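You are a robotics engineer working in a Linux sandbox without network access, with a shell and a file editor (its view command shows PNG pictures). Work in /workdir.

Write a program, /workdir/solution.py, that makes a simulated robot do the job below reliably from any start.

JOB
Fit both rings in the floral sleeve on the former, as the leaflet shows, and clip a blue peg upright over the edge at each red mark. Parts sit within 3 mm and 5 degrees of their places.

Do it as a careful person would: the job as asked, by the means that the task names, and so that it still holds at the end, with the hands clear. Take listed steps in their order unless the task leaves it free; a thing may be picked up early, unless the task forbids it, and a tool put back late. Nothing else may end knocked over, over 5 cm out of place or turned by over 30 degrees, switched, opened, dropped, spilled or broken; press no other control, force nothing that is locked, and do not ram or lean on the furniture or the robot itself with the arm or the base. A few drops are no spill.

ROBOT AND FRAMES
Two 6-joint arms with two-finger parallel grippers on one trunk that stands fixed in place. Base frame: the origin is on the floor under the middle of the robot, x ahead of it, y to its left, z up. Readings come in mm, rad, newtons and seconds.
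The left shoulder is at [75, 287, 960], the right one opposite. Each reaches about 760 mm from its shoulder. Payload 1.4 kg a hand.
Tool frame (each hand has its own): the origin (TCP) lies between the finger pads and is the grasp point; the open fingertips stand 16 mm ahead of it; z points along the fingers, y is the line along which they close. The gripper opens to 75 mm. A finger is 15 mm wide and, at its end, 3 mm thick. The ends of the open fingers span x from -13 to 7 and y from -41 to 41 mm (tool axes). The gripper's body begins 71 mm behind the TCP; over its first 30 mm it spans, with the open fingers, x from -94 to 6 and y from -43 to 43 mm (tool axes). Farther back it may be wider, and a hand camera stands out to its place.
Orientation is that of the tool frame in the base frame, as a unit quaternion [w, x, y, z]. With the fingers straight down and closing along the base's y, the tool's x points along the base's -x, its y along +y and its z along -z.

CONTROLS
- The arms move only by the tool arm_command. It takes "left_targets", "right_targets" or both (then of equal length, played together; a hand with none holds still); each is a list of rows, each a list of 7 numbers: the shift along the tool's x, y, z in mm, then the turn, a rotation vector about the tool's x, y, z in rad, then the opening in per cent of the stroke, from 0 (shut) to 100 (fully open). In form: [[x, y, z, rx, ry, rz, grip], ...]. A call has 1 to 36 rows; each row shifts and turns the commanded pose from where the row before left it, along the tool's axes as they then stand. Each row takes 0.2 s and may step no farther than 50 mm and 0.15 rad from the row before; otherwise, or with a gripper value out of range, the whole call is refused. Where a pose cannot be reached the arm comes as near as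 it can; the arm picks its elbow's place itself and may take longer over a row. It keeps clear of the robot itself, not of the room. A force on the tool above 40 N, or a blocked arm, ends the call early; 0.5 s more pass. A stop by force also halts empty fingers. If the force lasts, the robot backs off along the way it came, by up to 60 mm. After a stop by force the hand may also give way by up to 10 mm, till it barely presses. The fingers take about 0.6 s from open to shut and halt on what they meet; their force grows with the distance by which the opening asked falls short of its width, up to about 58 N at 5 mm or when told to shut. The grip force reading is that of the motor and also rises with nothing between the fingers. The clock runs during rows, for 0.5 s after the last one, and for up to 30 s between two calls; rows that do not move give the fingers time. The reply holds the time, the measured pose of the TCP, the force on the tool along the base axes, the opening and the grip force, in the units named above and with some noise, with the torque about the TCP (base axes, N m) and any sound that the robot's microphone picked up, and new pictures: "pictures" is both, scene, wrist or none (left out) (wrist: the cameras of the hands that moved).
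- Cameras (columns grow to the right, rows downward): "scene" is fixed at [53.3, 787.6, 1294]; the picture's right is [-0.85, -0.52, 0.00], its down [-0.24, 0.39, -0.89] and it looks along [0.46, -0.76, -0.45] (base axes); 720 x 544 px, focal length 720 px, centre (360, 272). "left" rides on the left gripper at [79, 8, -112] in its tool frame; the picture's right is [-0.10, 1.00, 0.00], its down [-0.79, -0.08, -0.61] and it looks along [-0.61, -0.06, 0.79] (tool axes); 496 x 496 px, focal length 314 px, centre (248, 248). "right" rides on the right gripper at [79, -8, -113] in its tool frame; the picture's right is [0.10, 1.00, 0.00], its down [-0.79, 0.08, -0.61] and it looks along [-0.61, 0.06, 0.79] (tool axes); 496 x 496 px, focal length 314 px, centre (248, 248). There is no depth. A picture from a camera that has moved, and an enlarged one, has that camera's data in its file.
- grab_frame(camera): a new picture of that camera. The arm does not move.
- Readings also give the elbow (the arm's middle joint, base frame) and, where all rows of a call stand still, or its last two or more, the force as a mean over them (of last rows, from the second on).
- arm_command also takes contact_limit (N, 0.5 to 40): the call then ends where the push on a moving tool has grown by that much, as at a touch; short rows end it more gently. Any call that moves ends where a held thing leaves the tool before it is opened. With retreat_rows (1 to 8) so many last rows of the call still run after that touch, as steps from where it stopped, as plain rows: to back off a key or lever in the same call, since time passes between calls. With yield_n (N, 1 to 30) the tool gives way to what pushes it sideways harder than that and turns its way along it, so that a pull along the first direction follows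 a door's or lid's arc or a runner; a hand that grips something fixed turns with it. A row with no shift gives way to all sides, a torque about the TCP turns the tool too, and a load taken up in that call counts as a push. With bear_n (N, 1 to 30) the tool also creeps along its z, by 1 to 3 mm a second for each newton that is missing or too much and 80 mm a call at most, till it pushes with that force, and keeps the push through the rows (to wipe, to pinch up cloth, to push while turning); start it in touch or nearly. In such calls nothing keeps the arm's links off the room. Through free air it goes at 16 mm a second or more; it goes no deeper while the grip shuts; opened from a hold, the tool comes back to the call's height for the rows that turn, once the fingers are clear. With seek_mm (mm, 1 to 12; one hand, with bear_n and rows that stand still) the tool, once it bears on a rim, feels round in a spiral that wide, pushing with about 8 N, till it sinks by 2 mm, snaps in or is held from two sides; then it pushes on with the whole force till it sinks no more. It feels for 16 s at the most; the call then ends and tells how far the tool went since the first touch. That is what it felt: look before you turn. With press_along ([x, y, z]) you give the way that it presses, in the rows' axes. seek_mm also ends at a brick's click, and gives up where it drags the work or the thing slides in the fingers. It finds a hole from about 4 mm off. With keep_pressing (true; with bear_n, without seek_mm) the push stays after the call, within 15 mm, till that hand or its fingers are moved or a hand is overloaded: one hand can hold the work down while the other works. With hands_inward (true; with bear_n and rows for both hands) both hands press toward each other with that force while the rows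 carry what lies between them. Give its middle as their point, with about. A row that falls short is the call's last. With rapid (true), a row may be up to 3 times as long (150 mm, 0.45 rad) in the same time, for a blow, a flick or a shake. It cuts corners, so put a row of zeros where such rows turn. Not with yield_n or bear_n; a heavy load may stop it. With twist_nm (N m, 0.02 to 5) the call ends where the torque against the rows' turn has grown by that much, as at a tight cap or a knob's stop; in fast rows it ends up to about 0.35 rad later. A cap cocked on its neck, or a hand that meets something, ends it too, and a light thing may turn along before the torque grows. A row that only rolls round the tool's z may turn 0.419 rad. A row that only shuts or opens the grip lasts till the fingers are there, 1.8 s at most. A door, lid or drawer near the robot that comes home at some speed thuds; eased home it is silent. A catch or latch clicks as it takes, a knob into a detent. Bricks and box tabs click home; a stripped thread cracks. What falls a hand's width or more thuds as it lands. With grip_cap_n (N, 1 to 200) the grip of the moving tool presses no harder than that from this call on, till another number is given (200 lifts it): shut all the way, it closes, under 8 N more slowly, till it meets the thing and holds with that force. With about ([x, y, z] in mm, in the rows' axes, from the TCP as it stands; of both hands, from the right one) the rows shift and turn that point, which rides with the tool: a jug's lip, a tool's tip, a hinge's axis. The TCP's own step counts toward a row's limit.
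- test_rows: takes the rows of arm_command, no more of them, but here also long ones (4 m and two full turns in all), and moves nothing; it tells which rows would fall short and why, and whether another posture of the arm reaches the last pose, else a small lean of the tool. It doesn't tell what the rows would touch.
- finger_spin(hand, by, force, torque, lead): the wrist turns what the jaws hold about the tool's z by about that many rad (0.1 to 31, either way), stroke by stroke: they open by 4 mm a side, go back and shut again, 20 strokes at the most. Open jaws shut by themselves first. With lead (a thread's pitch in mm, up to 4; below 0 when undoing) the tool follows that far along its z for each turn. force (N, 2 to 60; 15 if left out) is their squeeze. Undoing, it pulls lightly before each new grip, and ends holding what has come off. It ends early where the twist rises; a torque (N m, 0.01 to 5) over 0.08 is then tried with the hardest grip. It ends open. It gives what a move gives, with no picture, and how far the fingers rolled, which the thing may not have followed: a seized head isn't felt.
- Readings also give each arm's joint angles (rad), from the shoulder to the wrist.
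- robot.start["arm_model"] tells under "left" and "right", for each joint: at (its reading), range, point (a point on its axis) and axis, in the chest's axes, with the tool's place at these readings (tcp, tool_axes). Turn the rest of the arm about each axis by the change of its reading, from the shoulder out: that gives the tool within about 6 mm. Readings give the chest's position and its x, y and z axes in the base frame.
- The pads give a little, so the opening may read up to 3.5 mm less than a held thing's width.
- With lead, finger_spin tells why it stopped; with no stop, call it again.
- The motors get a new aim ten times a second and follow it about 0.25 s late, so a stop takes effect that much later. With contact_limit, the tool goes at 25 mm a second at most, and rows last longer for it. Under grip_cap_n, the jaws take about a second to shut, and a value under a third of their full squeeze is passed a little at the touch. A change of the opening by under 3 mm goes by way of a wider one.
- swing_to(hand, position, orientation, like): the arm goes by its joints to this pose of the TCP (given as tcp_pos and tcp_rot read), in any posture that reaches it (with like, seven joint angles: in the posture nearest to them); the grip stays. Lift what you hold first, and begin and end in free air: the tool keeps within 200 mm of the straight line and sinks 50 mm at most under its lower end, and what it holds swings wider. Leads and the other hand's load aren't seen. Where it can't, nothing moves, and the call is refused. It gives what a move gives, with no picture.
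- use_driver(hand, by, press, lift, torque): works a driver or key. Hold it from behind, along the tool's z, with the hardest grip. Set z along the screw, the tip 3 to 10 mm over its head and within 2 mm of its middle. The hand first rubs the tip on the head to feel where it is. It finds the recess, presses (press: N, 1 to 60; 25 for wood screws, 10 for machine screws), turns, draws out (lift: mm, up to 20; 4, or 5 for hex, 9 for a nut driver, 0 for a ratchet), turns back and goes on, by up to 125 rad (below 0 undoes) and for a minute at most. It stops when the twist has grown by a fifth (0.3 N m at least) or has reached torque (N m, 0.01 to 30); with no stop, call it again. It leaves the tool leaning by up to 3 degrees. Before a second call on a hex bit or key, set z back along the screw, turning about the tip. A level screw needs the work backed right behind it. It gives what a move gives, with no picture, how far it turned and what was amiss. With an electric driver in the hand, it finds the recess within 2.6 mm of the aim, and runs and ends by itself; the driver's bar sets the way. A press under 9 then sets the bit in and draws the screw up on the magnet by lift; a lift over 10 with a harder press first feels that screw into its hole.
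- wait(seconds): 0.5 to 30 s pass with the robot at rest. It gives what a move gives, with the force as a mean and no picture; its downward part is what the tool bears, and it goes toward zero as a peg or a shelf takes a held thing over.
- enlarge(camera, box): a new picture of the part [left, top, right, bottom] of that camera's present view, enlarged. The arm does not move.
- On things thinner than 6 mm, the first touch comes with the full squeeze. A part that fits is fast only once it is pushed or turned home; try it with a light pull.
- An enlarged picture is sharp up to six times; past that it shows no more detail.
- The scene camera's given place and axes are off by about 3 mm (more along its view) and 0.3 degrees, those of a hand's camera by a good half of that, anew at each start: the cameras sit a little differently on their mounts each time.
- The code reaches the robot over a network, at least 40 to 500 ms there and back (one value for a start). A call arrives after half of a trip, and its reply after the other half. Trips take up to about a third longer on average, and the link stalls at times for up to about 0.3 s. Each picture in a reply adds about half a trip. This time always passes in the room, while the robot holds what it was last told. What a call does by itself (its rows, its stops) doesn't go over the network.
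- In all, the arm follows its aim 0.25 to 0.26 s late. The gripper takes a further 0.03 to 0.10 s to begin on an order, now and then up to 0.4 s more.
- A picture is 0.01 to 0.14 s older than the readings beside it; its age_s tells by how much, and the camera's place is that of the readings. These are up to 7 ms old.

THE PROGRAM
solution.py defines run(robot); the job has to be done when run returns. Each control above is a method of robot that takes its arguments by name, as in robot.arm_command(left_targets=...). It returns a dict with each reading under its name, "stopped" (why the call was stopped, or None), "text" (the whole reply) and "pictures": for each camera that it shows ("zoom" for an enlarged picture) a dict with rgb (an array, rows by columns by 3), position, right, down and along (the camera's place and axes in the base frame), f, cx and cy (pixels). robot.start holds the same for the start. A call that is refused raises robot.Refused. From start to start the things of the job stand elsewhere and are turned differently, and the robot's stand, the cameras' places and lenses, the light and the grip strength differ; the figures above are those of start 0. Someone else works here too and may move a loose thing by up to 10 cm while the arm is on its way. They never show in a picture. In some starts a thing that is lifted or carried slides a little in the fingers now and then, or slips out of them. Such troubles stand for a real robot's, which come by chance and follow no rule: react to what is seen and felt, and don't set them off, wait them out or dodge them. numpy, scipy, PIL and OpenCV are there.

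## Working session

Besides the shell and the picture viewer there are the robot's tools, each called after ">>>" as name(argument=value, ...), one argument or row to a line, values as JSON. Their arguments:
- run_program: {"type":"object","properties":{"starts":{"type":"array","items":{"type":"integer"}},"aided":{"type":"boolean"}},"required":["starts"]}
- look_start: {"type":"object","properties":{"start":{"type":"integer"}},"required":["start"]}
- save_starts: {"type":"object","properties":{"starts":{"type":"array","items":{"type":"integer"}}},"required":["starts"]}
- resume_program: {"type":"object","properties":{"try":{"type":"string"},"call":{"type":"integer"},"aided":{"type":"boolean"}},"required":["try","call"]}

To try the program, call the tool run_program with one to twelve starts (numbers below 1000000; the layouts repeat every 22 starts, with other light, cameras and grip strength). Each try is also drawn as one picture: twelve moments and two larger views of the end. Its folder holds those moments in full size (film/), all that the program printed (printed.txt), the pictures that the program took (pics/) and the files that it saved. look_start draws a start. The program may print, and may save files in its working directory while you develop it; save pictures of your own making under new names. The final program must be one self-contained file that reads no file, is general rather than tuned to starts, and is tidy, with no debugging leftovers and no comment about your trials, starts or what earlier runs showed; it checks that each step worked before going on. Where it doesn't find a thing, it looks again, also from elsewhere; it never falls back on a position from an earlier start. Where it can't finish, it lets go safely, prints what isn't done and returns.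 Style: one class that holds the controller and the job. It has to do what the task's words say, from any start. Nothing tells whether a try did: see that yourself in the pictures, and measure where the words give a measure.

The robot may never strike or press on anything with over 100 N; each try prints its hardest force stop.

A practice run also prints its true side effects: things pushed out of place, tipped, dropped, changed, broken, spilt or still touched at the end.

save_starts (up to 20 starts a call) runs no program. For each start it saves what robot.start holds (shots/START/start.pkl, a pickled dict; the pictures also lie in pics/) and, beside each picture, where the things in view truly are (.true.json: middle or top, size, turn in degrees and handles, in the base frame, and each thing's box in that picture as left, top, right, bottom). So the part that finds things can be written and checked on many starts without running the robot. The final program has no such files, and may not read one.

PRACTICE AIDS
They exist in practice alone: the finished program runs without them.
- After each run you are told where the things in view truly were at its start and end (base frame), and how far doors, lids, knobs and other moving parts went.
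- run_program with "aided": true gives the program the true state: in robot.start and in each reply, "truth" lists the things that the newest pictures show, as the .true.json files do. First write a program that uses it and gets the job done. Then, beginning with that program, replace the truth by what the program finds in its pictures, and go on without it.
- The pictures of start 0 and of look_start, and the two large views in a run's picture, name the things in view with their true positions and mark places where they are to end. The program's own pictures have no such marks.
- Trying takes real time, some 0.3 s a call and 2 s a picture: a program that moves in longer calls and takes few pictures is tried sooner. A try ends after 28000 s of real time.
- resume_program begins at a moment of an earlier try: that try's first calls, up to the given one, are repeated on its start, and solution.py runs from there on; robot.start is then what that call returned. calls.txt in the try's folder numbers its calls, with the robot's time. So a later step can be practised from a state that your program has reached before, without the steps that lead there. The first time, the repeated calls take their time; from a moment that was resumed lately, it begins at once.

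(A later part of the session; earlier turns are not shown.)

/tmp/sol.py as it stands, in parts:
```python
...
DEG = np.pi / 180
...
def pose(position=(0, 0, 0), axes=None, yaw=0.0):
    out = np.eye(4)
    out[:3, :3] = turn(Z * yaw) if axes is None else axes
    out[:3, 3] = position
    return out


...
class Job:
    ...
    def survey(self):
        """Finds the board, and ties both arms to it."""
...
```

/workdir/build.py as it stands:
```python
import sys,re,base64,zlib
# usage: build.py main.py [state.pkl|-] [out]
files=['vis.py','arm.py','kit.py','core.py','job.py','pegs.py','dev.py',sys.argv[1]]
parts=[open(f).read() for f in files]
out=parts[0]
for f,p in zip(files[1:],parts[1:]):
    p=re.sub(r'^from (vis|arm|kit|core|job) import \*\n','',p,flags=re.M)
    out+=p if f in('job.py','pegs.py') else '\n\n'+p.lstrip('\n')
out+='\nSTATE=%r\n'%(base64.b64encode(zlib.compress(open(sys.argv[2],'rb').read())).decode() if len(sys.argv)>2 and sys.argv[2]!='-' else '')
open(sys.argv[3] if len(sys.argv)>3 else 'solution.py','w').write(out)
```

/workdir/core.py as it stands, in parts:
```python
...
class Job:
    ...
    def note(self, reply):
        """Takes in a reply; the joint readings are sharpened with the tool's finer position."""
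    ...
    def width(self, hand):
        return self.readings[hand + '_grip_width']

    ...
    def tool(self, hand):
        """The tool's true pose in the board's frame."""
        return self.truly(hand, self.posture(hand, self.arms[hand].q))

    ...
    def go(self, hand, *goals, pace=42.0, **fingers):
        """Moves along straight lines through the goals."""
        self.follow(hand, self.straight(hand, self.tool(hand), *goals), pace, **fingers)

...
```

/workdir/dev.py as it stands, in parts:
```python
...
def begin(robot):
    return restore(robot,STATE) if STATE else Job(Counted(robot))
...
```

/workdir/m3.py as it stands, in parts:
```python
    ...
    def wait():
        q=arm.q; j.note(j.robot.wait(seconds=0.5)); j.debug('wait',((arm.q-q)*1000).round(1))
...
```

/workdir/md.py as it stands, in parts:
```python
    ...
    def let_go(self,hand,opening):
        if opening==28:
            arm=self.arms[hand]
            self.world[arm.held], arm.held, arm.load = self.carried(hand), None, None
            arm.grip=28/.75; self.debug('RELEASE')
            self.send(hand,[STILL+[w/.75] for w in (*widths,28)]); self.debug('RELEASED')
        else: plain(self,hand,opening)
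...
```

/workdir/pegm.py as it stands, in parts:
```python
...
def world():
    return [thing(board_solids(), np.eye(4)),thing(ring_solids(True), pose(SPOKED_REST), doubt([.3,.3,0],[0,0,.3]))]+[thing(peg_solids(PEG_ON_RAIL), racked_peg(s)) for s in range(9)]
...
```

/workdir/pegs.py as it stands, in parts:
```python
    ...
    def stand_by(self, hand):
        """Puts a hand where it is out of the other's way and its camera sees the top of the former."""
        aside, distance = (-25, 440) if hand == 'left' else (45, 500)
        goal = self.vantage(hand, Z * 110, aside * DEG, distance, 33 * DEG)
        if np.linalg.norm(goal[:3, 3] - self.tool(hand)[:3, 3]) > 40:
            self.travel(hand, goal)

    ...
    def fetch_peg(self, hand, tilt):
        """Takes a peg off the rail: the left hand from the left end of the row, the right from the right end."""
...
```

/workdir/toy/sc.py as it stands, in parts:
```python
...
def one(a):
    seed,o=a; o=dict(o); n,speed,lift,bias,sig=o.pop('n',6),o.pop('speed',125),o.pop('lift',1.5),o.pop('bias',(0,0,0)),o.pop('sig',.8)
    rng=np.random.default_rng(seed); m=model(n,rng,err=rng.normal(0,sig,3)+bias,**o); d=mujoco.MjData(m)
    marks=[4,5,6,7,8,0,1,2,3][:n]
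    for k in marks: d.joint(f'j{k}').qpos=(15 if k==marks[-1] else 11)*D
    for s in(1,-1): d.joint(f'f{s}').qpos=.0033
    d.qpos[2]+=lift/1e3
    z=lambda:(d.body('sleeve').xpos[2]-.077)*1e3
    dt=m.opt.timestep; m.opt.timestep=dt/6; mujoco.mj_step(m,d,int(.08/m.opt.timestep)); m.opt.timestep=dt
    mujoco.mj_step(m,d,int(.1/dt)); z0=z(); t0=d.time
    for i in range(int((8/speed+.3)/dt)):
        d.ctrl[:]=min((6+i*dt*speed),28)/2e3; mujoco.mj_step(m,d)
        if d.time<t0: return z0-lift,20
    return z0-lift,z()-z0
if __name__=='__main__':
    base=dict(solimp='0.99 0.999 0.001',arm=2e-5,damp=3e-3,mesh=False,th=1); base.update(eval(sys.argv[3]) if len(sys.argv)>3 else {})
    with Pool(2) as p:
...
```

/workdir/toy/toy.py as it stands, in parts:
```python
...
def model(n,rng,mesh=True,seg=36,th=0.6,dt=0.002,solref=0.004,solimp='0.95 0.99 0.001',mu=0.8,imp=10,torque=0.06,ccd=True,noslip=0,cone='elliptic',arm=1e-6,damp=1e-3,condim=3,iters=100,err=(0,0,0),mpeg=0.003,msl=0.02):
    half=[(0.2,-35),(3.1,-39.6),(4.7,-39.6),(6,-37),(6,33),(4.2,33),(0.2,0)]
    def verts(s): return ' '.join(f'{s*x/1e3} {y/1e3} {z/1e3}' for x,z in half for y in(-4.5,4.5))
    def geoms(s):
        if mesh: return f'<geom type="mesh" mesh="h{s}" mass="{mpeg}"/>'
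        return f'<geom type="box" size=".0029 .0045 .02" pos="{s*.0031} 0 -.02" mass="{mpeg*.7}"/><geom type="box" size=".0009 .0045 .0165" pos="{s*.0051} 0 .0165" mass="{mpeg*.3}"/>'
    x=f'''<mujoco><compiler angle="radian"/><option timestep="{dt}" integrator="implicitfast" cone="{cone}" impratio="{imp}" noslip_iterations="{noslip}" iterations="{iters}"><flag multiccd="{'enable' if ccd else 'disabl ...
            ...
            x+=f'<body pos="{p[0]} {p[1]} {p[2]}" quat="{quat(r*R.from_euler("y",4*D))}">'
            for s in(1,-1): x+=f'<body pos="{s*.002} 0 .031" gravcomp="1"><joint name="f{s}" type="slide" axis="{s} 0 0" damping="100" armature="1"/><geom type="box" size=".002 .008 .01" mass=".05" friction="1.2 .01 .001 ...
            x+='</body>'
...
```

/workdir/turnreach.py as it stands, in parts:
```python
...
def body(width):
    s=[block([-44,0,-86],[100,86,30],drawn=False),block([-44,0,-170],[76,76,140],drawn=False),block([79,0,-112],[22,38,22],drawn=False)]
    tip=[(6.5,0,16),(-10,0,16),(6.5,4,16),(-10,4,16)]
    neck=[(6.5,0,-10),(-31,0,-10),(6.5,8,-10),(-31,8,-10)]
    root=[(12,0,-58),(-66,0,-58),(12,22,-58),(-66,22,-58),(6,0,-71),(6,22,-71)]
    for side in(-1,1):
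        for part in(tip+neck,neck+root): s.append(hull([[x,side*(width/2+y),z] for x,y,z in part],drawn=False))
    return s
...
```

```bash
cd /workdir/toy; timeout 575 python3 sc.py "[dict(n=2),dict(n=4),dict(n=5),dict(n=6),dict(n=9),dict(lift=0),dict(lift=5),dict(speed=40),dict(speed=12),dict(speed=400),dict(bias=(1,0,0),sig=.3),dict(bias=(0,0,0),sig=.3),dict(bias=(-1,0,0),sig=.3),dict(bias=(0,0,-2)),dict(bias=(0,0,2))]" 200 "dict(arm=2e-6,damp=1e-3)" 2>&1 | grep -v "WARN\|^$"
```

```text
{'n': 2} early 0 jumps 2 / 200 [0.7 0.7 1.  2.  4.1] 6s
{'n': 4} early 0 jumps 13 / 200 [ 2.3  3.1  3.4  6.2 20. ] 13s
{'n': 5} early 0 jumps 4 / 200 [ 0.6  1.6  2.   3.4 20. ] 13s
{'n': 6} early 0 jumps 7 / 200 [ 2.1  2.4  2.5 20.  20. ] 20s
{'n': 9} early 0 jumps 13 / 200 [ 5.4 10.2 16.4 20.  20. ] 12s
{'lift': 0} early 0 jumps 4 / 200 [ 1.   1.2  4.9  5.1 20. ] 23s
{'lift': 5} early 0 jumps 12 / 200 [18. 20. 20. 20. 21.] 23s
{'speed': 40} early 0 jumps 2 / 200 [ 0.   0.1  0.2  6.6 10.5] 19s
{'speed': 12} early 0 jumps 1 / 200 [ 0.1  0.1  0.1  0.1 20. ] 22s
{'speed': 400} early 0 jumps 7 / 200 [1.9 3.  3.1 3.9 4.2] 21s
{'bias': (1, 0, 0), 'sig': 0.3} early 0 jumps 11 / 200 [ 9.  20.  20.  20.  97.5] 22s
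{'bias': (0, 0, 0), 'sig': 0.3} early 0 jumps 3 / 200 [0.  0.  1.2 3.  3.4] 18s
{'bias': (-1, 0, 0), 'sig': 0.3} early 0 jumps 10 / 200 [3.2 5.  7.5 7.7 8.5] 23s
{'bias': (0, 0, -2)} early 0 jumps 1 / 200 [ 0.   0.1  0.7  0.8 20. ] 19s
{'bias': (0, 0, 2)} early 0 jumps 17 / 200 [15.9 20.  20.  26.7 31.4] 23s
```

```bash
cd /workdir; tail -14 runs/034_start1/printed.txt | cut -c1-120; grep -B3 -A1 "aloft light" runs/036_start2/log.txt | cut -c1-150; n=$(grep "aloft light" runs/036_start2/log.txt | sed 's/\[\([0-9]*\).*/\1/'); sed -n "$((n-3)),$((n))p" runs/036_start2/calls.txt; for r in 035_start1 035_start0 036_start2 036_start3; do n=$(grep -m1 "RELEASE$" runs/$r/log.txt | sed 's/\[\([0-9]*\).*/\1/'); sed -n "$((n)),$((n+4))p" runs/$r/calls.txt | tr '\n' ';'; echo; done
```

```text
 open {} dt 1.0 w 28.3 F 0.1 []
shut {'grip_cap_n': 200} dt 0.9 w 5.9 F 55.8 []
 to 3.1 {} dt 1.3 w 6.3 F 24.3 []
 to 6.2 {} dt 1.3 w 7.6 F 9.7 []
 to 9.3 {} dt 1.2 w 9.5 F 3.5 []
 to 12.4 {} dt 1.3 w 12.6 F 0.1 []
 to 15.5 {} dt 1.3 w 15.2 F 0.0 []
 to 18.6 {} dt 1.2 w 18.4 F 0.0 []
shut {} dt 1.0 w 6.0 F 56.3 []
 ramp3 {} dt 1.8 w 12.7 F 0.0 []
shut {} dt 1.0 w 6.2 F 55.7 []
 ramp6 {} dt 2.0 w 13.4 F 0.1 []
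shut {} dt 0.9 w 5.9 F 55.9 []
 ramp12 {} dt 3.9 w 13.1 F 0.1 []
[494 t733] PHASE aloft 20 s rise 0.0 w 5.7 F 59.5
[495 t733] TRUE sleeve [634.0, -8.0, 832.0] ring [634. -10. 888.] 0:+2.5 1:+4.5 2:+0.5 4:+4.5 5:+3.5 6:+1.5 7:+1.5 8:+3.5
[496 t735] TRUE sleeve [634.0, -8.0, 832.0] ring [634. -10. 888.] 0:+2.5 1:+4.5 2:+1.5 4:+4.5 5:+3.5 6:+1.5 7:+1.5 8:+3.5
[496 t755] PHASE aloft light 20 s rise 0.08 w 5.9 F 0.1
[500 t759]   L135r sc0.76 [ 0.4 -0.3 -0. ][ 0.  -0.1 -0. ] board:161/0.96 former:80/0.81 sleeve:63/0.87 spoked:161/0.98 8:16/1.00 0:1/1.00 1:11/0.73 5
493 712.6 s wait
494 733.3 s wait
495 734.7 s arm_command
496 755.4 s wait
156 163.6 s arm_command;157 165.6 s arm_command;158 166.7 s arm_command;159 167.8 s wait;160 167.8 s enlarge;
179 230.8 s arm_command;180 232.8 s arm_command;181 234.2 s arm_command;182 235.5 s wait;183 235.9 s enlarge;
167 193.0 s arm_command;168 194.9 s arm_command;169 196.2 s arm_command;170 197.4 s wait;171 197.6 s enlarge;
163 170.7 s arm_command;164 172.3 s arm_command;165 173.4 s arm_command;166 174.5 s wait;167 174.6 s enlarge;
```

```bash
cd /workdir/toy; cat > tr2.py <<'E'
from sc import *
base=dict(solimp='0.99 0.999 0.001',arm=2e-6,damp=1e-3,mesh=False,th=1)
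seeds=[s for s in range(70) if one((s,base))[1]>1]
for seed in seeds[:3]:
    n=6; rng=np.random.default_rng(seed); err=rng.normal(0,.8,3); m=model(n,rng,err=err,**base); d=mujoco.MjData(m)
    print('seed',seed,err)
    marks=[4,5,6,7,8,0,1,2,3][:n]
    for k in marks: d.joint(f'j{k}').qpos=(15 if k==marks[-1] else 11)*D
    for s in(1,-1): d.joint(f'f{s}').qpos=.0033
    d.qpos[2]+=1.5e-3
    def nm(g):
        b=m.geom_bodyid[g]; return (m.body(b).name or (m.body(m.body_parentid[b]).name or 'pad')+'L').replace('sleeve','S').replace('ring','R').replace('padL','F')
    dt=m.opt.timestep; m.opt.timestep=dt/6; mujoco.mj_step(m,d,int(.08/m.opt.timestep)); m.opt.timestep=dt
    mujoco.mj_step(m,d,int(.1/dt)); rows=[]; f=np.zeros(6); first=None
    for i in range(180):
        d.ctrl[:]=min((6+i*dt*125),28)/2e3; mujoco.mj_step(m,d); F={}
        for c in range(d.ncon):
            k=nm(d.contact.geom1[c])+'-'+nm(d.contact.geom2[c])
            if 'p0' in k: mujoco.mj_contactForce(m,d,c,f); F[k]=F.get(k,0)+f[0]
        v=np.array([d.joint(f'j{k}').qvel[0] for k in marks])
        if first is None and abs(v).max()>12: first=i
        rows.append(f"{i} z{(d.body('sleeve').xpos[2]-.077)*1e3:.1f} a{d.joint('j0').qpos[0]/D:.1f} {v.round().astype(int)} "+' '.join(f'{k}:{x:.0f}' for k,x in F.items()))
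    print('\n'.join(rows[max(first-11,0):first+5]))
E
python3 tr2.py 2>&1 | grep -v "WARN\|^$"
```

```text
seed 9 [-0.64  0.19 -1.33]
0 z1.6 a15.4 [0 0 0 0 0 0] S-p0:1 p0-F:20 p0L-F:17
1 z1.6 a15.3 [ 0  0  0  0  0 -1] S-p0:1 p0-F:5 p0L-F:4
2 z1.6 a15.1 [ 0  0  0  0  0 -2] p0-F:3 p0L-F:3
3 z1.5 a14.7 [ 0  0  0  0  0 -3] S-p0:1 p0-F:3 p0L-F:2
4 z1.5 a14.5 [ 0  0  0  0  0 -2] S-p0:3 R-p0L:2 p0-F:1 p0L-F:0
5 z1.5 a14.3 [ 1  0  0  0  0 -2] S-p0:3 R-p0L:2 p0-F:1 p0L-F:0
6 z1.5 a14.1 [ 1  1  0 -1  0 -2] S-p0:2 R-p0L:2 p0-F:1 p0L-F:0
7 z1.5 a13.7 [ 2  1  0 -1 -1 -3] S-p0:3 R-p0L:2 p0-F:0
8 z1.5 a13.0 [ 4  2  0 -1 -2 -6] S-p0:2 R-p0L:2 p0L-F:0
9 z1.5 a12.8 [  1   1   0 -21 -21  -2] S-p0:3 R-p0L:3 p0-F:0
10 z1.5 a12.8 [  0  -1   0 -25 -22   0] S-p0:3 R-p0L:3 p0-F:0
11 z1.5 a12.9 [ 0  0  0 -4 -5  1] S-p0:3 R-p0L:3 p0-F:0
12 z1.5 a12.9 [ 0 -1  0  6 -8  1] S-p0:3 R-p0L:3 p0-F:0
13 z1.5 a13.0 [ 0  0  0  9 14  1] S-p0:3 R-p0L:3 p0-F:0
seed 15 [-1.14 -0.75  0.32]
0 z1.5 a15.4 [0 0 0 0 0 0] S-p0:1 p0-F:20 p0L-F:17
1 z1.5 a15.3 [ 0  0  0  0  0 -1] S-p0:1 p0-F:5 p0L-F:3
2 z1.5 a15.1 [ 0  0  0  0  0 -2] p0-F:3 p0L-F:3
3 z1.5 a14.7 [ 0  0  0  0  0 -3] S-p0:1 p0-F:3 p0L-F:2
4 z1.5 a14.2 [ 0  0  0  0  0 -5] S-p0:0 p0-F:3 p0L-F:2
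5 z1.5 a13.5 [ 0  0  0  0  0 -6] S-p0:0 p0-F:3 p0L-F:2
6 z1.5 a12.8 [ 0  0  0  0  0 -7] p0-F:3 p0L-F:2
7 z1.5 a12.0 [ 0  0  0  0  0 -7] S-p0:1 p0-F:3 p0L-F:2
8 z1.5 a9.1 [  0   0   0   0   0 -25] S-p0:1 p0-F:0
9 z1.5 a6.0 [  0   0   0   0   0 -27] R-p0L:5 p0L-F:1
10 z1.5 a5.6 [ 9  8  8 12 10 -4] S-p0:90 R-p0L:131 p0-F:23 p0L-F:8
11 z1.2 a7.4 [-15 -15   6 -19 -20  15] S-p0:1 R-p0L:20 p0-F:3 p0L-F:3
12 z0.8 a10.0 [-23 -22   4  -5  -7  23] S-p0:4 R-p0L:18 p0-F:1 p0L-F:0
seed 17 [ 0.88  0.27 -0.43]
0 z1.5 a15.4 [0 0 0 0 0 0] R-p0L:1 p0-F:17 p0L-F:20
1 z1.5 a15.3 [ 0  0  0  0  0 -1] p0-F:4 p0L-F:4
2 z1.5 a15.1 [ 0  0  0  0  0 -2] R-p0L:0 p0-F:2 p0L-F:3
3 z1.5 a14.7 [ 0  0  0  0  0 -3] R-p0L:0 p0-F:2 p0L-F:3
4 z1.5 a14.2 [ 0  0  0  0  0 -5] p0-F:3 p0L-F:3
5 z1.5 a13.5 [ 0  0  0  0  0 -6] R-p0L:1 p0-F:2 p0L-F:3
6 z1.5 a12.8 [ 0  0  0  0  0 -6] R-p0L:0 p0-F:2 p0L-F:3
7 z1.5 a9.9 [  0   0   0   0   0 -25] R-p0L:1 p0L-F:0
8 z1.5 a7.3 [  3   2   0  -1  -1 -23] S-p0:28 p0-F:4
9 z1.5 a7.0 [ -2  -1   0 -21 -23  -2] S-p0:0 R-p0L:1 p0-F:3 p0L-F:3
10 z1.4 a7.2 [-23  -1   0 -26 -25   2] R-p0L:1 p0-F:3 p0L-F:3
11 z1.3 a7.4 [-23   0   0  12 -22   2] R-p0L:1 p0-F:3 p0L-F:3
```

```bash
cd /workdir; cat > me.py <<'E'
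def run(robot):
    j=begin(robot); hand='right'; arm=j.arms[hand]
    j.survey(); j.stand_by('left')
    def call(tag,ws,move=False,**o):
        rows=[[0,0,0.3*(-1)**k*move,0,0,0,w/.75] for k,w in enumerate(ws)]
        t=j.readings['time_s']; r=j.note(j.robot.arm_command(right_targets=rows,**o))
        print(tag,'move'*move,np.round(ws,1).tolist() if len(ws)<8 else (len(ws),ws[0],ws[-2],ws[-1]),'extra',round(r['time_s']-t-.5-.2*len(ws),2),'w',j.width(hand),'F',r['right_finger_force'],r.get('heard',''),r['stopped'] or '')
    for move in (False,True):
        for ws in ([20,20],[20,20],[21,21],[21.5,21.5],[25,25],list(np.arange(25.5,30.1,.5)),[31,32,33,34,35,40]): call('empty',ws,move)
    tests=[([9.5,9.5],False),([0,0],False),([3,4,5,6,0,0],True),([3,4,5,6,0,0],False),([6,7,8,9,10,0],True),([6,7,8,9,10,0],False),(list(np.arange(5,10.1,.25))+[0],True),(list(np.arange(5,10.1,.25))+[0],False),
       ([10,11,0,0],False),([6.5,6.5],True),([0,0],False),([6.5,6.5,6.5,6.5,0,0],False),([10,11,12,0],False),([10,11,12,12.9,0,0],False),([6.5],False)]
    for ws,move in tests:
        if arm.held is None:
            if not j.racked: break
            j.fetch_peg(hand,50*DEG); j.go(hand,pose([45,0,10])@j.tool(hand)); j.note(j.robot.wait(seconds=.5))
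        call('peg',ws,move)
        if ws[-1]: call('   shut',[0,0])
        if j.width(hand)<2:
            print('   DROPPED'); name=arm.held; j.let_go(hand,20); del j.world[name]
E
python3 build.py me.py
```

```text
(no output)
```

>>> run_program(
  starts=[3],
  aided=true,
)

```text
start 3: the program ran to its end; ended at 166 s after 130 calls; force stops 0; side effects: none; picture: runs/037_start3/film.png
truly, at the start (base frame, mm): plain ring middle [429.0, 235.0, 767.0], turned -90.0 degrees; floral sleeve middle [534.0, 80.0, 807.0], turned -90.0 degrees; spoked ring middle [529.0, -350.0, 773.0], turned -90.0 degrees; blue peg middle [362.0, -246.0, 806.0], turned 0.0 degrees; blue peg middle [362.0, -277.0, 806.0], turned 0.0 degrees; blue peg middle [362.0, -308.0, 806.0], turned 0.0 degrees; blue peg middle [362.0, -339.0, 806.0], turned 0.0 degrees; blue peg middle [362.0, -370.0, 806.0], turned 0.0 degrees; blue peg middle [362.0, -401.0, 806.0], turned 0.0 degrees; blue peg middle [362.0, -432.0, 806.0], turned 0.0 degrees; blue peg middle [362.0, -463.0, 806.0], turned 0.0 degrees; blue peg middle [362.0, -494.0, 806.0], turned 0.0 degrees; blue peg lever middle [354.0, -339.0, 803.0], turned to 9.7 degrees (shut 0.0, open 15.0); blue peg lever middle [354.0, -308.0, 803.0], turned to 9.7 degrees (shut 0.0, open 15.0); blue peg lever middle [354.0, -370.0, 803.0], turned to 9.7 degrees (shut 0.0, open 15.0); blue peg lever middle [354.0, -277.0, 803.0], turned to 9.7 degrees (shut 0.0, open 15.0)
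truly, at the end (base frame, mm): plain ring middle [429.0, 235.0, 767.0], turned -90.0 degrees; floral sleeve middle [534.0, 80.0, 807.0], turned -90.0 degrees; spoked ring middle [529.0, -350.0, 773.0], turned -90.0 degrees; blue peg middle [404.0, -301.0, 757.0], turned 37.0 degrees; blue peg middle [381.0, -287.0, 779.0], turned 21.0 degrees; blue peg middle [439.0, -290.0, 755.0], turned -148.0 degrees; blue peg middle [435.0, -336.0, 765.0], turned -170.0 degrees; blue peg middle [430.0, -363.0, 764.0], turned -169.0 degrees; blue peg middle [437.0, -405.0, 757.0], turned -172.0 degrees; blue peg middle [434.0, -426.0, 755.0], turned -171.0 degrees; blue peg middle [432.0, -457.0, 755.0], turned -170.0 degrees; blue peg middle [433.0, -486.0, 755.0], turned -170.0 degrees; blue peg lever middle [380.0, -287.0, 772.0], turned to -0.0 degrees (shut 0.0, open 15.0); blue peg lever middle [436.0, -292.0, 762.0], turned to -0.0 degrees (shut 0.0, open 15.0); blue peg lever middle [402.0, -293.0, 757.0], turned to -0.0 degrees (shut 0.0, open 15.0); blue peg lever middle [430.0, -336.0, 770.0], turned to -0.0 degrees (shut 0.0, open 15.0)
truly, parts that move: blue peg lever turns from 0 (shut) to 15 (open) degrees: 9.7 at the start, 9.6 to 9.7 on the way, 9.6 at the end; blue peg lever turns from 0 (shut) to 15 (open) degrees: 9.7 at the start, 9.6 to 9.7 on the way, 9.6 at the end; blue peg lever turns from 0 (shut) to 15 (open) degrees: 9.7 at the start, 9.6 to 9.7 on the way, 9.6 at the end; blue peg lever turns from 0 (shut) to 15 (open) degrees: 9.7 at the start, 9.6 to 9.7 on the way, 9.6 at the end; blue peg lever turns from 0 (shut) to 15 (open) degrees: 9.7 at the start, 9.5 to 9.7 on the way, 9.5 at the end; blue peg lever turns from 0 (shut) to 15 (open)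 degrees: 9.7 at the start, 9.7 to 9.7 on the way, 9.7 at the end; blue peg lever turns from 0 (shut) to 15 (open) degrees: 9.7 at the start, 9.7 to 9.7 on the way, 9.7 at the end; blue peg lever turns from 0 (shut) to 15 (open) degrees: 9.7 at the start, 9.7 to 9.7 on the way, 9.7 at the end
empty  [20, 20] extra 0.4 w 20.4 F 0.1  
empty  [20, 20] extra 0.1 w 20.4 F 0.1  
empty  [21, 21] extra 0.1 w 20.4 F 0.1  
empty  [21.5, 21.5] extra 0.5 w 21.4 F 0.1  
empty  [25, 25] extra 0.1 w 25.0 F 0.0  
empty  (10, np.float64(25.5), np.float64(29.5), np.float64(30.0)) extra 0.1 w 29.2 F 0.1  
empty  [31, 32, 33, 34, 35, 40] extra 0.2 w 40.2 F 0.1  
empty move [20, 20] extra 0.3 w 20.3 F 0.1  
empty move [20, 20] extra 0.3 w 20.3 F 0.0  
empty move [21, 21] extra 0.0 w 20.3 F 0.1  
empty move [21.5, 21.5] extra 0.6 w 21.5 F 0.1  
empty move [25, 25] extra 0.1 w 25.1 F 0.0  
empty move (10, np.float64(25.5), np.float64(29.5), np.float64(30.0)) extra 0.9 w 30.2 F 0.0  
empty move [31, 32, 33, 34, 35, 40] extra 0.2 w 40.1 F 0.0  
peg  [9.5, 9.5] extra 0.1 w 9.9 F 0.1  
   shut  [0, 0] extra 0.3 w 0.1 F 38.5  
   DROPPED
peg  [0, 0] extra -0.0 w 6.2 F 50.0  
peg move [3, 4, 5, 6, 0, 0] extra 0.6 w 6.1 F 50.2  
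peg  [3, 4, 5, 6, 0, 0] extra 0.3 w 6.1 F 50.0  
peg move [6, 7, 8, 9, 10, 0] extra 0.4 w 0.0 F 38.8  
   DROPPED
peg  [6, 7, 8, 9, 10, 0] extra 0.6 w 0.0 F 38.7  
   DROPPED
peg move (22, np.float64(5.0), np.float64(10.0), 0) extra 4.9 w 6.1 F 26.5 thud 
peg  (22, np.float64(5.0), np.float64(10.0), 0) extra 0.7 w 5.3 F 49.8 thud, thud 
peg  [10, 11, 0, 0] extra 0.2 w 0.1 F 36.4  
   DROPPED
peg move [6.5, 6.5] extra 0.5 w 6.4 F 0.1  
   shut  [0, 0] extra 0.3 w 0.0 F 34.3  
   DROPPED
peg  [0, 0] extra 0.1 w 5.9 F 50.0  
peg  [6.5, 6.5, 6.5, 6.5, 0.0, 0.0] extra 0.4 w 0.1 F 37.8  
   DROPPED
peg  [10, 11, 12, 0] extra 0.3 w 0.0 F 35.6  
   DROPPED
peg  [10.0, 11.0, 12.0, 12.9, 0.0, 0.0] extra 0.5 w 0.1 F 37.5  
   DROPPED
peg  [6.5] extra 0.6 w 6.1 F 0.0  
   shut  [0, 0] extra 0.3 w 0.0 F 39.0  
   DROPPED
```

```bash
cd /workdir/toy; python3 - <<'E'
s=open('toy.py').read()
s=s.replace('friction="1.2 .01 .001" condim="4"/>','friction="1.2 .01 .001" condim="4" solref="0.008 1" solimp="0.95 0.99 0.001"/>')
open('toy.py','w').write(s)
s=open('sc.py').read()
s=s.replace("    d.qpos[2]+=lift/1e3\n","    d.qpos[2]+=lift/1e3; d.ctrl[:]=.0028\n")
open('sc.py','w').write(s)
E
timeout 575 python3 sc.py "[dict(**r,speed=s,n=n) for r in (dict(mesh=True),dict(mesh=True,torque=.12,dt=.001,arm=5e-6),dict(mesh=True,ccd=False,torque=.03,mpeg=.006),dict(mesh=False,torque=.3,arm=2e-5,damp=5e-3)) for n,s in ((3,125),(7,125),(7,15))]" 120 2>&1 | grep -v "WARN\|^$"
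```

```text
{'mesh': True, 'speed': 125, 'n': 3} early 0 jumps 0 / 120 [0.1 0.1 0.1 0.2 0.2] 10s
{'mesh': True, 'speed': 125, 'n': 7} early 0 jumps 1 / 120 [ 0.3  0.5  0.5  0.7 20. ] 12s
{'mesh': True, 'speed': 15, 'n': 7} early 0 jumps 0 / 120 [0.2 0.2 0.2 0.4 0.4] 18s
{'mesh': True, 'torque': 0.12, 'dt': 0.001, 'arm': 5e-06, 'speed': 125, 'n': 3} early 0 jumps 0 / 120 [0.2 0.2 0.3 0.4 0.6] 17s
{'mesh': True, 'torque': 0.12, 'dt': 0.001, 'arm': 5e-06, 'speed': 125, 'n': 7} early 0 jumps 0 / 120 [0.1 0.1 0.1 0.1 0.1] 22s
{'mesh': True, 'torque': 0.12, 'dt': 0.001, 'arm': 5e-06, 'speed': 15, 'n': 7} early 0 jumps 0 / 120 [0.2 0.2 0.2 0.2 0.3] 32s
{'mesh': True, 'ccd': False, 'torque': 0.03, 'mpeg': 0.006, 'speed': 125, 'n': 3} early 0 jumps 0 / 120 [0.2 0.2 0.2 0.2 0.2] 10s
{'mesh': True, 'ccd': False, 'torque': 0.03, 'mpeg': 0.006, 'speed': 125, 'n': 7} early 0 jumps 0 / 120 [0.2 0.2 0.3 0.3 0.4] 13s
{'mesh': True, 'ccd': False, 'torque': 0.03, 'mpeg': 0.006, 'speed': 15, 'n': 7} early 0 jumps 0 / 120 [0.2 0.2 0.2 0.3 0.5] 21s
{'mesh': False, 'torque': 0.3, 'arm': 2e-05, 'damp': 0.005, 'speed': 125, 'n': 3} early 0 jumps 3 / 120 [0.9 1.  1.2 1.2 1.7] 4s
{'mesh': False, 'torque': 0.3, 'arm': 2e-05, 'damp': 0.005, 'speed': 125, 'n': 7} early 0 jumps 0 / 120 [0.1 0.1 0.1 0.1 0.1] 5s
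{'mesh': False, 'torque': 0.3, 'arm': 2e-05, 'damp': 0.005, 'speed': 15, 'n': 7} early 0 jumps 0 / 120 [0.3 0.3 0.3 0.3 0.3] 6s
```

```bash
cd /workdir && ls && wc -l vis.py arm.py kit.py core.py job.py pegs.py dev.py build.py m2.py && cat build.py m2.py && cat kit.py
```

```text
arm.py
base.py
build.py
core.py
couple.py
cr3.py
creep.py
creep2.py
dbg.py
dev.py
dry.py
dry1.py
e5.py
e6.py
e7.py
e8.py
e9.py
ea.py
eb.py
ed.py
em.py
ex2.py
exp1.py
exp2.py
exp3.py
exp4.py
fing.py
fing2.py
fing3.py
fing4.py
fm.pkl
fm.py
fm2.py
fr.py
gauge.py
geo.py
gp.pkl
gp1.py
gp2.py
j.py
job.py
kin.py
kit.py
leaf.py
lib.py
log.txt
m0.png
m1.png
m1.py
m2.py
m3.py
m4.py
m5.py
m6.py
m7.py
m8.py
m9.py
ma.py
mb.py
mc.py
md.py
me.py
mm.py
mont.py
montf.py
old
old2
old3
old4
old5
old6
old7
pegm.py
pegs.py
pegz.py
pics
plot.py
r9.py
reach.py
reach2.py
reach3.py
replay.py
rl.py
runs
sa.py
sg1.py
sg2.py
sg3.py
sg4.py
sg5.py
sg6.py
sg7.py
sg8.py
shots
solution.py
solution_018.py
sr.py
stalk.py
start0
summ.py
sv.py
t1.py
t2.py
t3.py
t4.py
t5.py
t6.py
t7.py
tl.py
toy
turnreach.py
vis.py
   507 vis.py
    68 arm.py
   133 kit.py
   478 core.py
   365 job.py
   346 pegs.py
   101 dev.py
    10 build.py
     2 m2.py
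  2010 total
import sys,re,base64,zlib
# usage: build.py main.py [state.pkl|-] [out]
files=['vis.py','arm.py','kit.py','core.py','job.py','pegs.py','dev.py',sys.argv[1]]
parts=[open(f).read() for f in files]
out=parts[0]
for f,p in zip(files[1:],parts[1:]):
    p=re.sub(r'^from (vis|arm|kit|core|job) import \*\n','',p,flags=re.M)
    out+=p if f in('job.py','pegs.py') else '\n\n'+p.lstrip('\n')
out+='\nSTATE=%r\n'%(base64.b64encode(zlib.compress(open(sys.argv[2],'rb').read())).decode() if len(sys.argv)>2 and sys.argv[2]!='-' else '')
open(sys.argv[3] if len(sys.argv)>3 else 'solution.py','w').write(out)
def run(robot):
    begin(robot).run()
from arm import *
from itertools import product

# ---------------------------------------------------------------- the kit
# The board's frame lies on its top face, in the middle of the former's nest. Lengths are in mm.

RING = 71.5                      # radius of both rings, to the middle of the wire
SLEEVE, SLEEVE_HEIGHT = 75.0, 110.0
LEDGE, STEP_TOP, POST_TOP = 22.0, 30.0, 135.2
RIM = LEDGE + SLEEVE_HEIGHT
HUB, HUB_TOP = 20.0, 12.5
MARKS = (20 + 40 * np.arange(9)) * DEG
PLAIN_REST, SLEEVE_REST, SPOKED_REST = np.array([[-105, 345, 15.5], [0, 190, 0], [-5, -240, 15.5]])
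PEG_SLOTS = [np.array([-175.2, -136.0 - 31 * k, 57.0]) for k in range(9)]
PEG_JAW, PEG_HANDLE = 40.0, 33.0               # from the pivot to either end
PEG_ON_RAIL, PEG_CLIPPED, PEG_OPEN = np.array([9.7, 11, 14.7]) * DEG    # angles between its halves
PEG_RISE = 25.0                                # from the clipped edge up to the pivot
PEG_CREEP = 0.15                               # how far a peg rides up while one more is fitted
RAIL_END = -400.0                              # the last place for a peg along the rail
POST_WIDTH = 17.5
SEAT = 130.4                                   # height of the spoked ring's wire in the notches
HOME = {'plain': LEDGE + 1.5, 'sleeve': LEDGE, 'spoked': SEAT}    # heights at which the parts lie on the former
CORNER = np.array([6.5, 0, 16.0])              # the lowest point of leaning fingers, in the tool's frame


def board_solids():
    solids = [block([-55, 0, -6], [320, 860, 12], pitch=10), block([-177.3, -260, 16], [4.2, 300, 32], pitch=8)]
    solids += [block([94, 0, 3], [10, 39.6, 6], pose(yaw=k * np.pi / 2)) for k in range(4)]
    for side in (-1, 1):
        solids += [block([x, y + 35 * side, 6.8], [159.6, 7.8, 13.6], pitch=6) for x, y, _ in (PLAIN_REST, SPOKED_REST)]
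        solids.append(block([-177.8, -260 + 154 * side, 20], [19.6, 7.6, 40], pitch=3))
    return solids


def former_solids():
    solids = [drum(0, LEDGE - 1.2, 87.9), drum(LEDGE, STEP_TOP, 69, 66.2)]
    for k in range(3):
        place = pose(yaw=k * 120 * DEG)
        solids.append(block([42, 0, 76.5], [9.4, POST_WIDTH, 93], place))
        for side in (-1, 1):
            horn = [(0, 123), (0, 128), (7.1, POST_TOP), (8.75, POST_TOP), (8.75, 123)]
            solids.append(hull(apply(place, [[x, side * y, z] for y, z in horn for x in (37.3, 46.7)]), pitch=3))
    return solids


def ring_solids(spoked):
    """A ring about the middle of its wire; the spoked one has a hub and red marks."""
    angles = np.arange(0, 360, 2.5) * DEG
    if not spoked:
        return [wire(RING * spoke(angles), spoke(angles + np.pi / 2))]
    angles = angles[np.abs(wrap(angles - MARKS[0], 40 * DEG)) > 5.5 * DEG]
    solids = [wire(RING * spoke(angles), spoke(angles + np.pi / 2)), drum(-1.5, HUB_TOP, HUB, pitch=3)]
    for side in (-1, 1):
        solids.append(paint(RING * spoke(MARKS + side * 4.3 * DEG), side * spoke(MARKS + np.pi / 2)))
    radii = np.arange(23, 69, 3.0)[:, None]
    solids += [wire(radii * way, 0 * radii + way) for way in spoke(np.arange(3) * 120 * DEG)]
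    return solids


def sleeve_solids():
    """The sleeve about the middle of its lower edge."""
    return [drum(0, SLEEVE_HEIGHT, SLEEVE - 0.2, hollow=True, pitch=3)]


def peg_solids(gape):
    """A peg about its pivot: z up along the line between its halves, x across them."""
    half = [(0.2, 5 - PEG_JAW), (3.1, 0.4 - PEG_JAW), (4.7, 0.4 - PEG_JAW), (6, 3 - PEG_JAW), (6, PEG_HANDLE),
            (4.2, PEG_HANDLE), (0.2, 0)]
    corners = np.array([[x, y, z] for x, z in half for y in (-4.5, 4.5)]) @ turn(Y * -gape / 2).T
    return [hull(corners * [side, 1, 1], BLUE, 4.0, creases=False, least=3) for side in (-1, 1)]


def racked_peg(slot):
    return pose(PEG_SLOTS[slot], turn(Y * PEG_ON_RAIL / 2))


def hand_body(width, mount):
    """The fingers, the gripper, the wrist and the camera on its stalk as solids, in the tool's frame."""
    stalk = np.array([[-44, 0, -123], apply(mount, -12.5 * Z)])[:, None] + list(product((0,), (-6, 6), (-6, 6)))
    solids = [block((-44, 0, -79), (100, 86, 44), pitch=10), block((-44, 0, -170), (76, 76, 140), pitch=15),
              block(-12.5 * Z, (25, 25, 25), mount, pitch=8), hull(stalk.reshape(-1, 3), pitch=15)]
    tip = list(product((6.5, -10), (0, 4), (16,)))
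    neck = list(product((6.5, -31), (0, 8), (-10,)))
    root = list(product((12, -66), (0, 22), (-58,))) + list(product((6,), (0, 22), (-71,)))
    for side in (-1, 1):
        for part in (tip + neck, neck + root):
            solids.append(hull((np.array(part) + Y * width / 2) * [1, side, 1], pitch=10))
    return solids


def hand_solids(width):
    """What a hand hides from a camera, in the tool's frame."""
    solids = [block([-42, 0, -82], [106, 130, 62], drawn=False), block([-44, 0, -200], [70, 70, 180], drawn=False)]
    tip = [(4.5, -1, 16.5), (-9, -1, 16.5), (4.5, 5.5, 16.5), (-9, 5.5, 16.5)]
    neck = [(6.5, -1, -10), (-31, -1, -10), (6.5, 8.5, -10), (-31, 8.5, -10)]
    root = [(13, -1, -58), (-66, -1, -58), (13, 23, -58), (-66, 23, -58)]
    for side in (-1, 1):
        for part in (tip + neck, neck + root):
            solids.append(hull([[x, side * (width / 2 + y), z] for x, y, z in part], drawn=False))
    return solids


def finger_contours(width):
    """The fingers' outline as their own camera sees it, in the tool's frame."""
    pieces = [((-9.8, 0.6, 13.4), (-22.8, 0.85, -1.6), -Y), ((-22.8, 0.85, -1.6), (-45, 1.65, -31.8), -Y),
              ((3.2, 5.1, 13.4), (5.2, 7.1, -7.6), Y), ((6.2, 7.7, -13.6), (10.2, 17, -46.6), Y),
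              ((3.2, -0.2, 14.9), (-8.8, 0.4, 14.9), Z - Y)]
    return [contour((a + Y * width / 2) * mirror, (b + Y * width / 2) * mirror, out * mirror, DARK)
            for a, b, out in pieces for mirror in ([1, 1, 1], [1, -1, 1])]


def pinch(point, heading, tilt):
    """The tool's pose with the fingers' lowest corner at the point."""
    return pose(point, tool_axes(heading, tilt)) @ pose(-CORNER)


def rim_pinch(radius, height, depth, heading, tilt):
    """A pinch across a round edge, that deep, with the edge's middle to the left of the fingers."""
    ahead = depth * (1 / np.tan(max(84 * DEG - tilt, 0.2)) - 1 / np.tan(max(tilt, 0.5))) / 2
    point = radius * spoke(heading - np.pi / 2) + ahead * spoke(heading) + Z * (height - depth)
    return pinch(point, heading, tilt)


def peg_pinch(heading, tilt):
    """A pinch on a peg's handles, so high that the fingers pass over the next peg on the rail."""
    ahead = np.interp(tilt / DEG, (40, 66), (0, 4.5))
    return pinch(Z * np.clip(34.5 - 26.5 / np.tan(tilt), 19, 23) + ahead * spoke(heading), heading, tilt)


def post_pinch(angle, tilt):
    """A pinch on the sides of the post at that bearing, with the fingers clear of the spoked ring."""
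    radius = 31 + 13 * np.cos(tilt)
    return pinch(radius * spoke(angle) + Z * (RIM - min(14, (68 - radius) / np.tan(tilt) - 5.5)), angle + np.pi, tilt)
```

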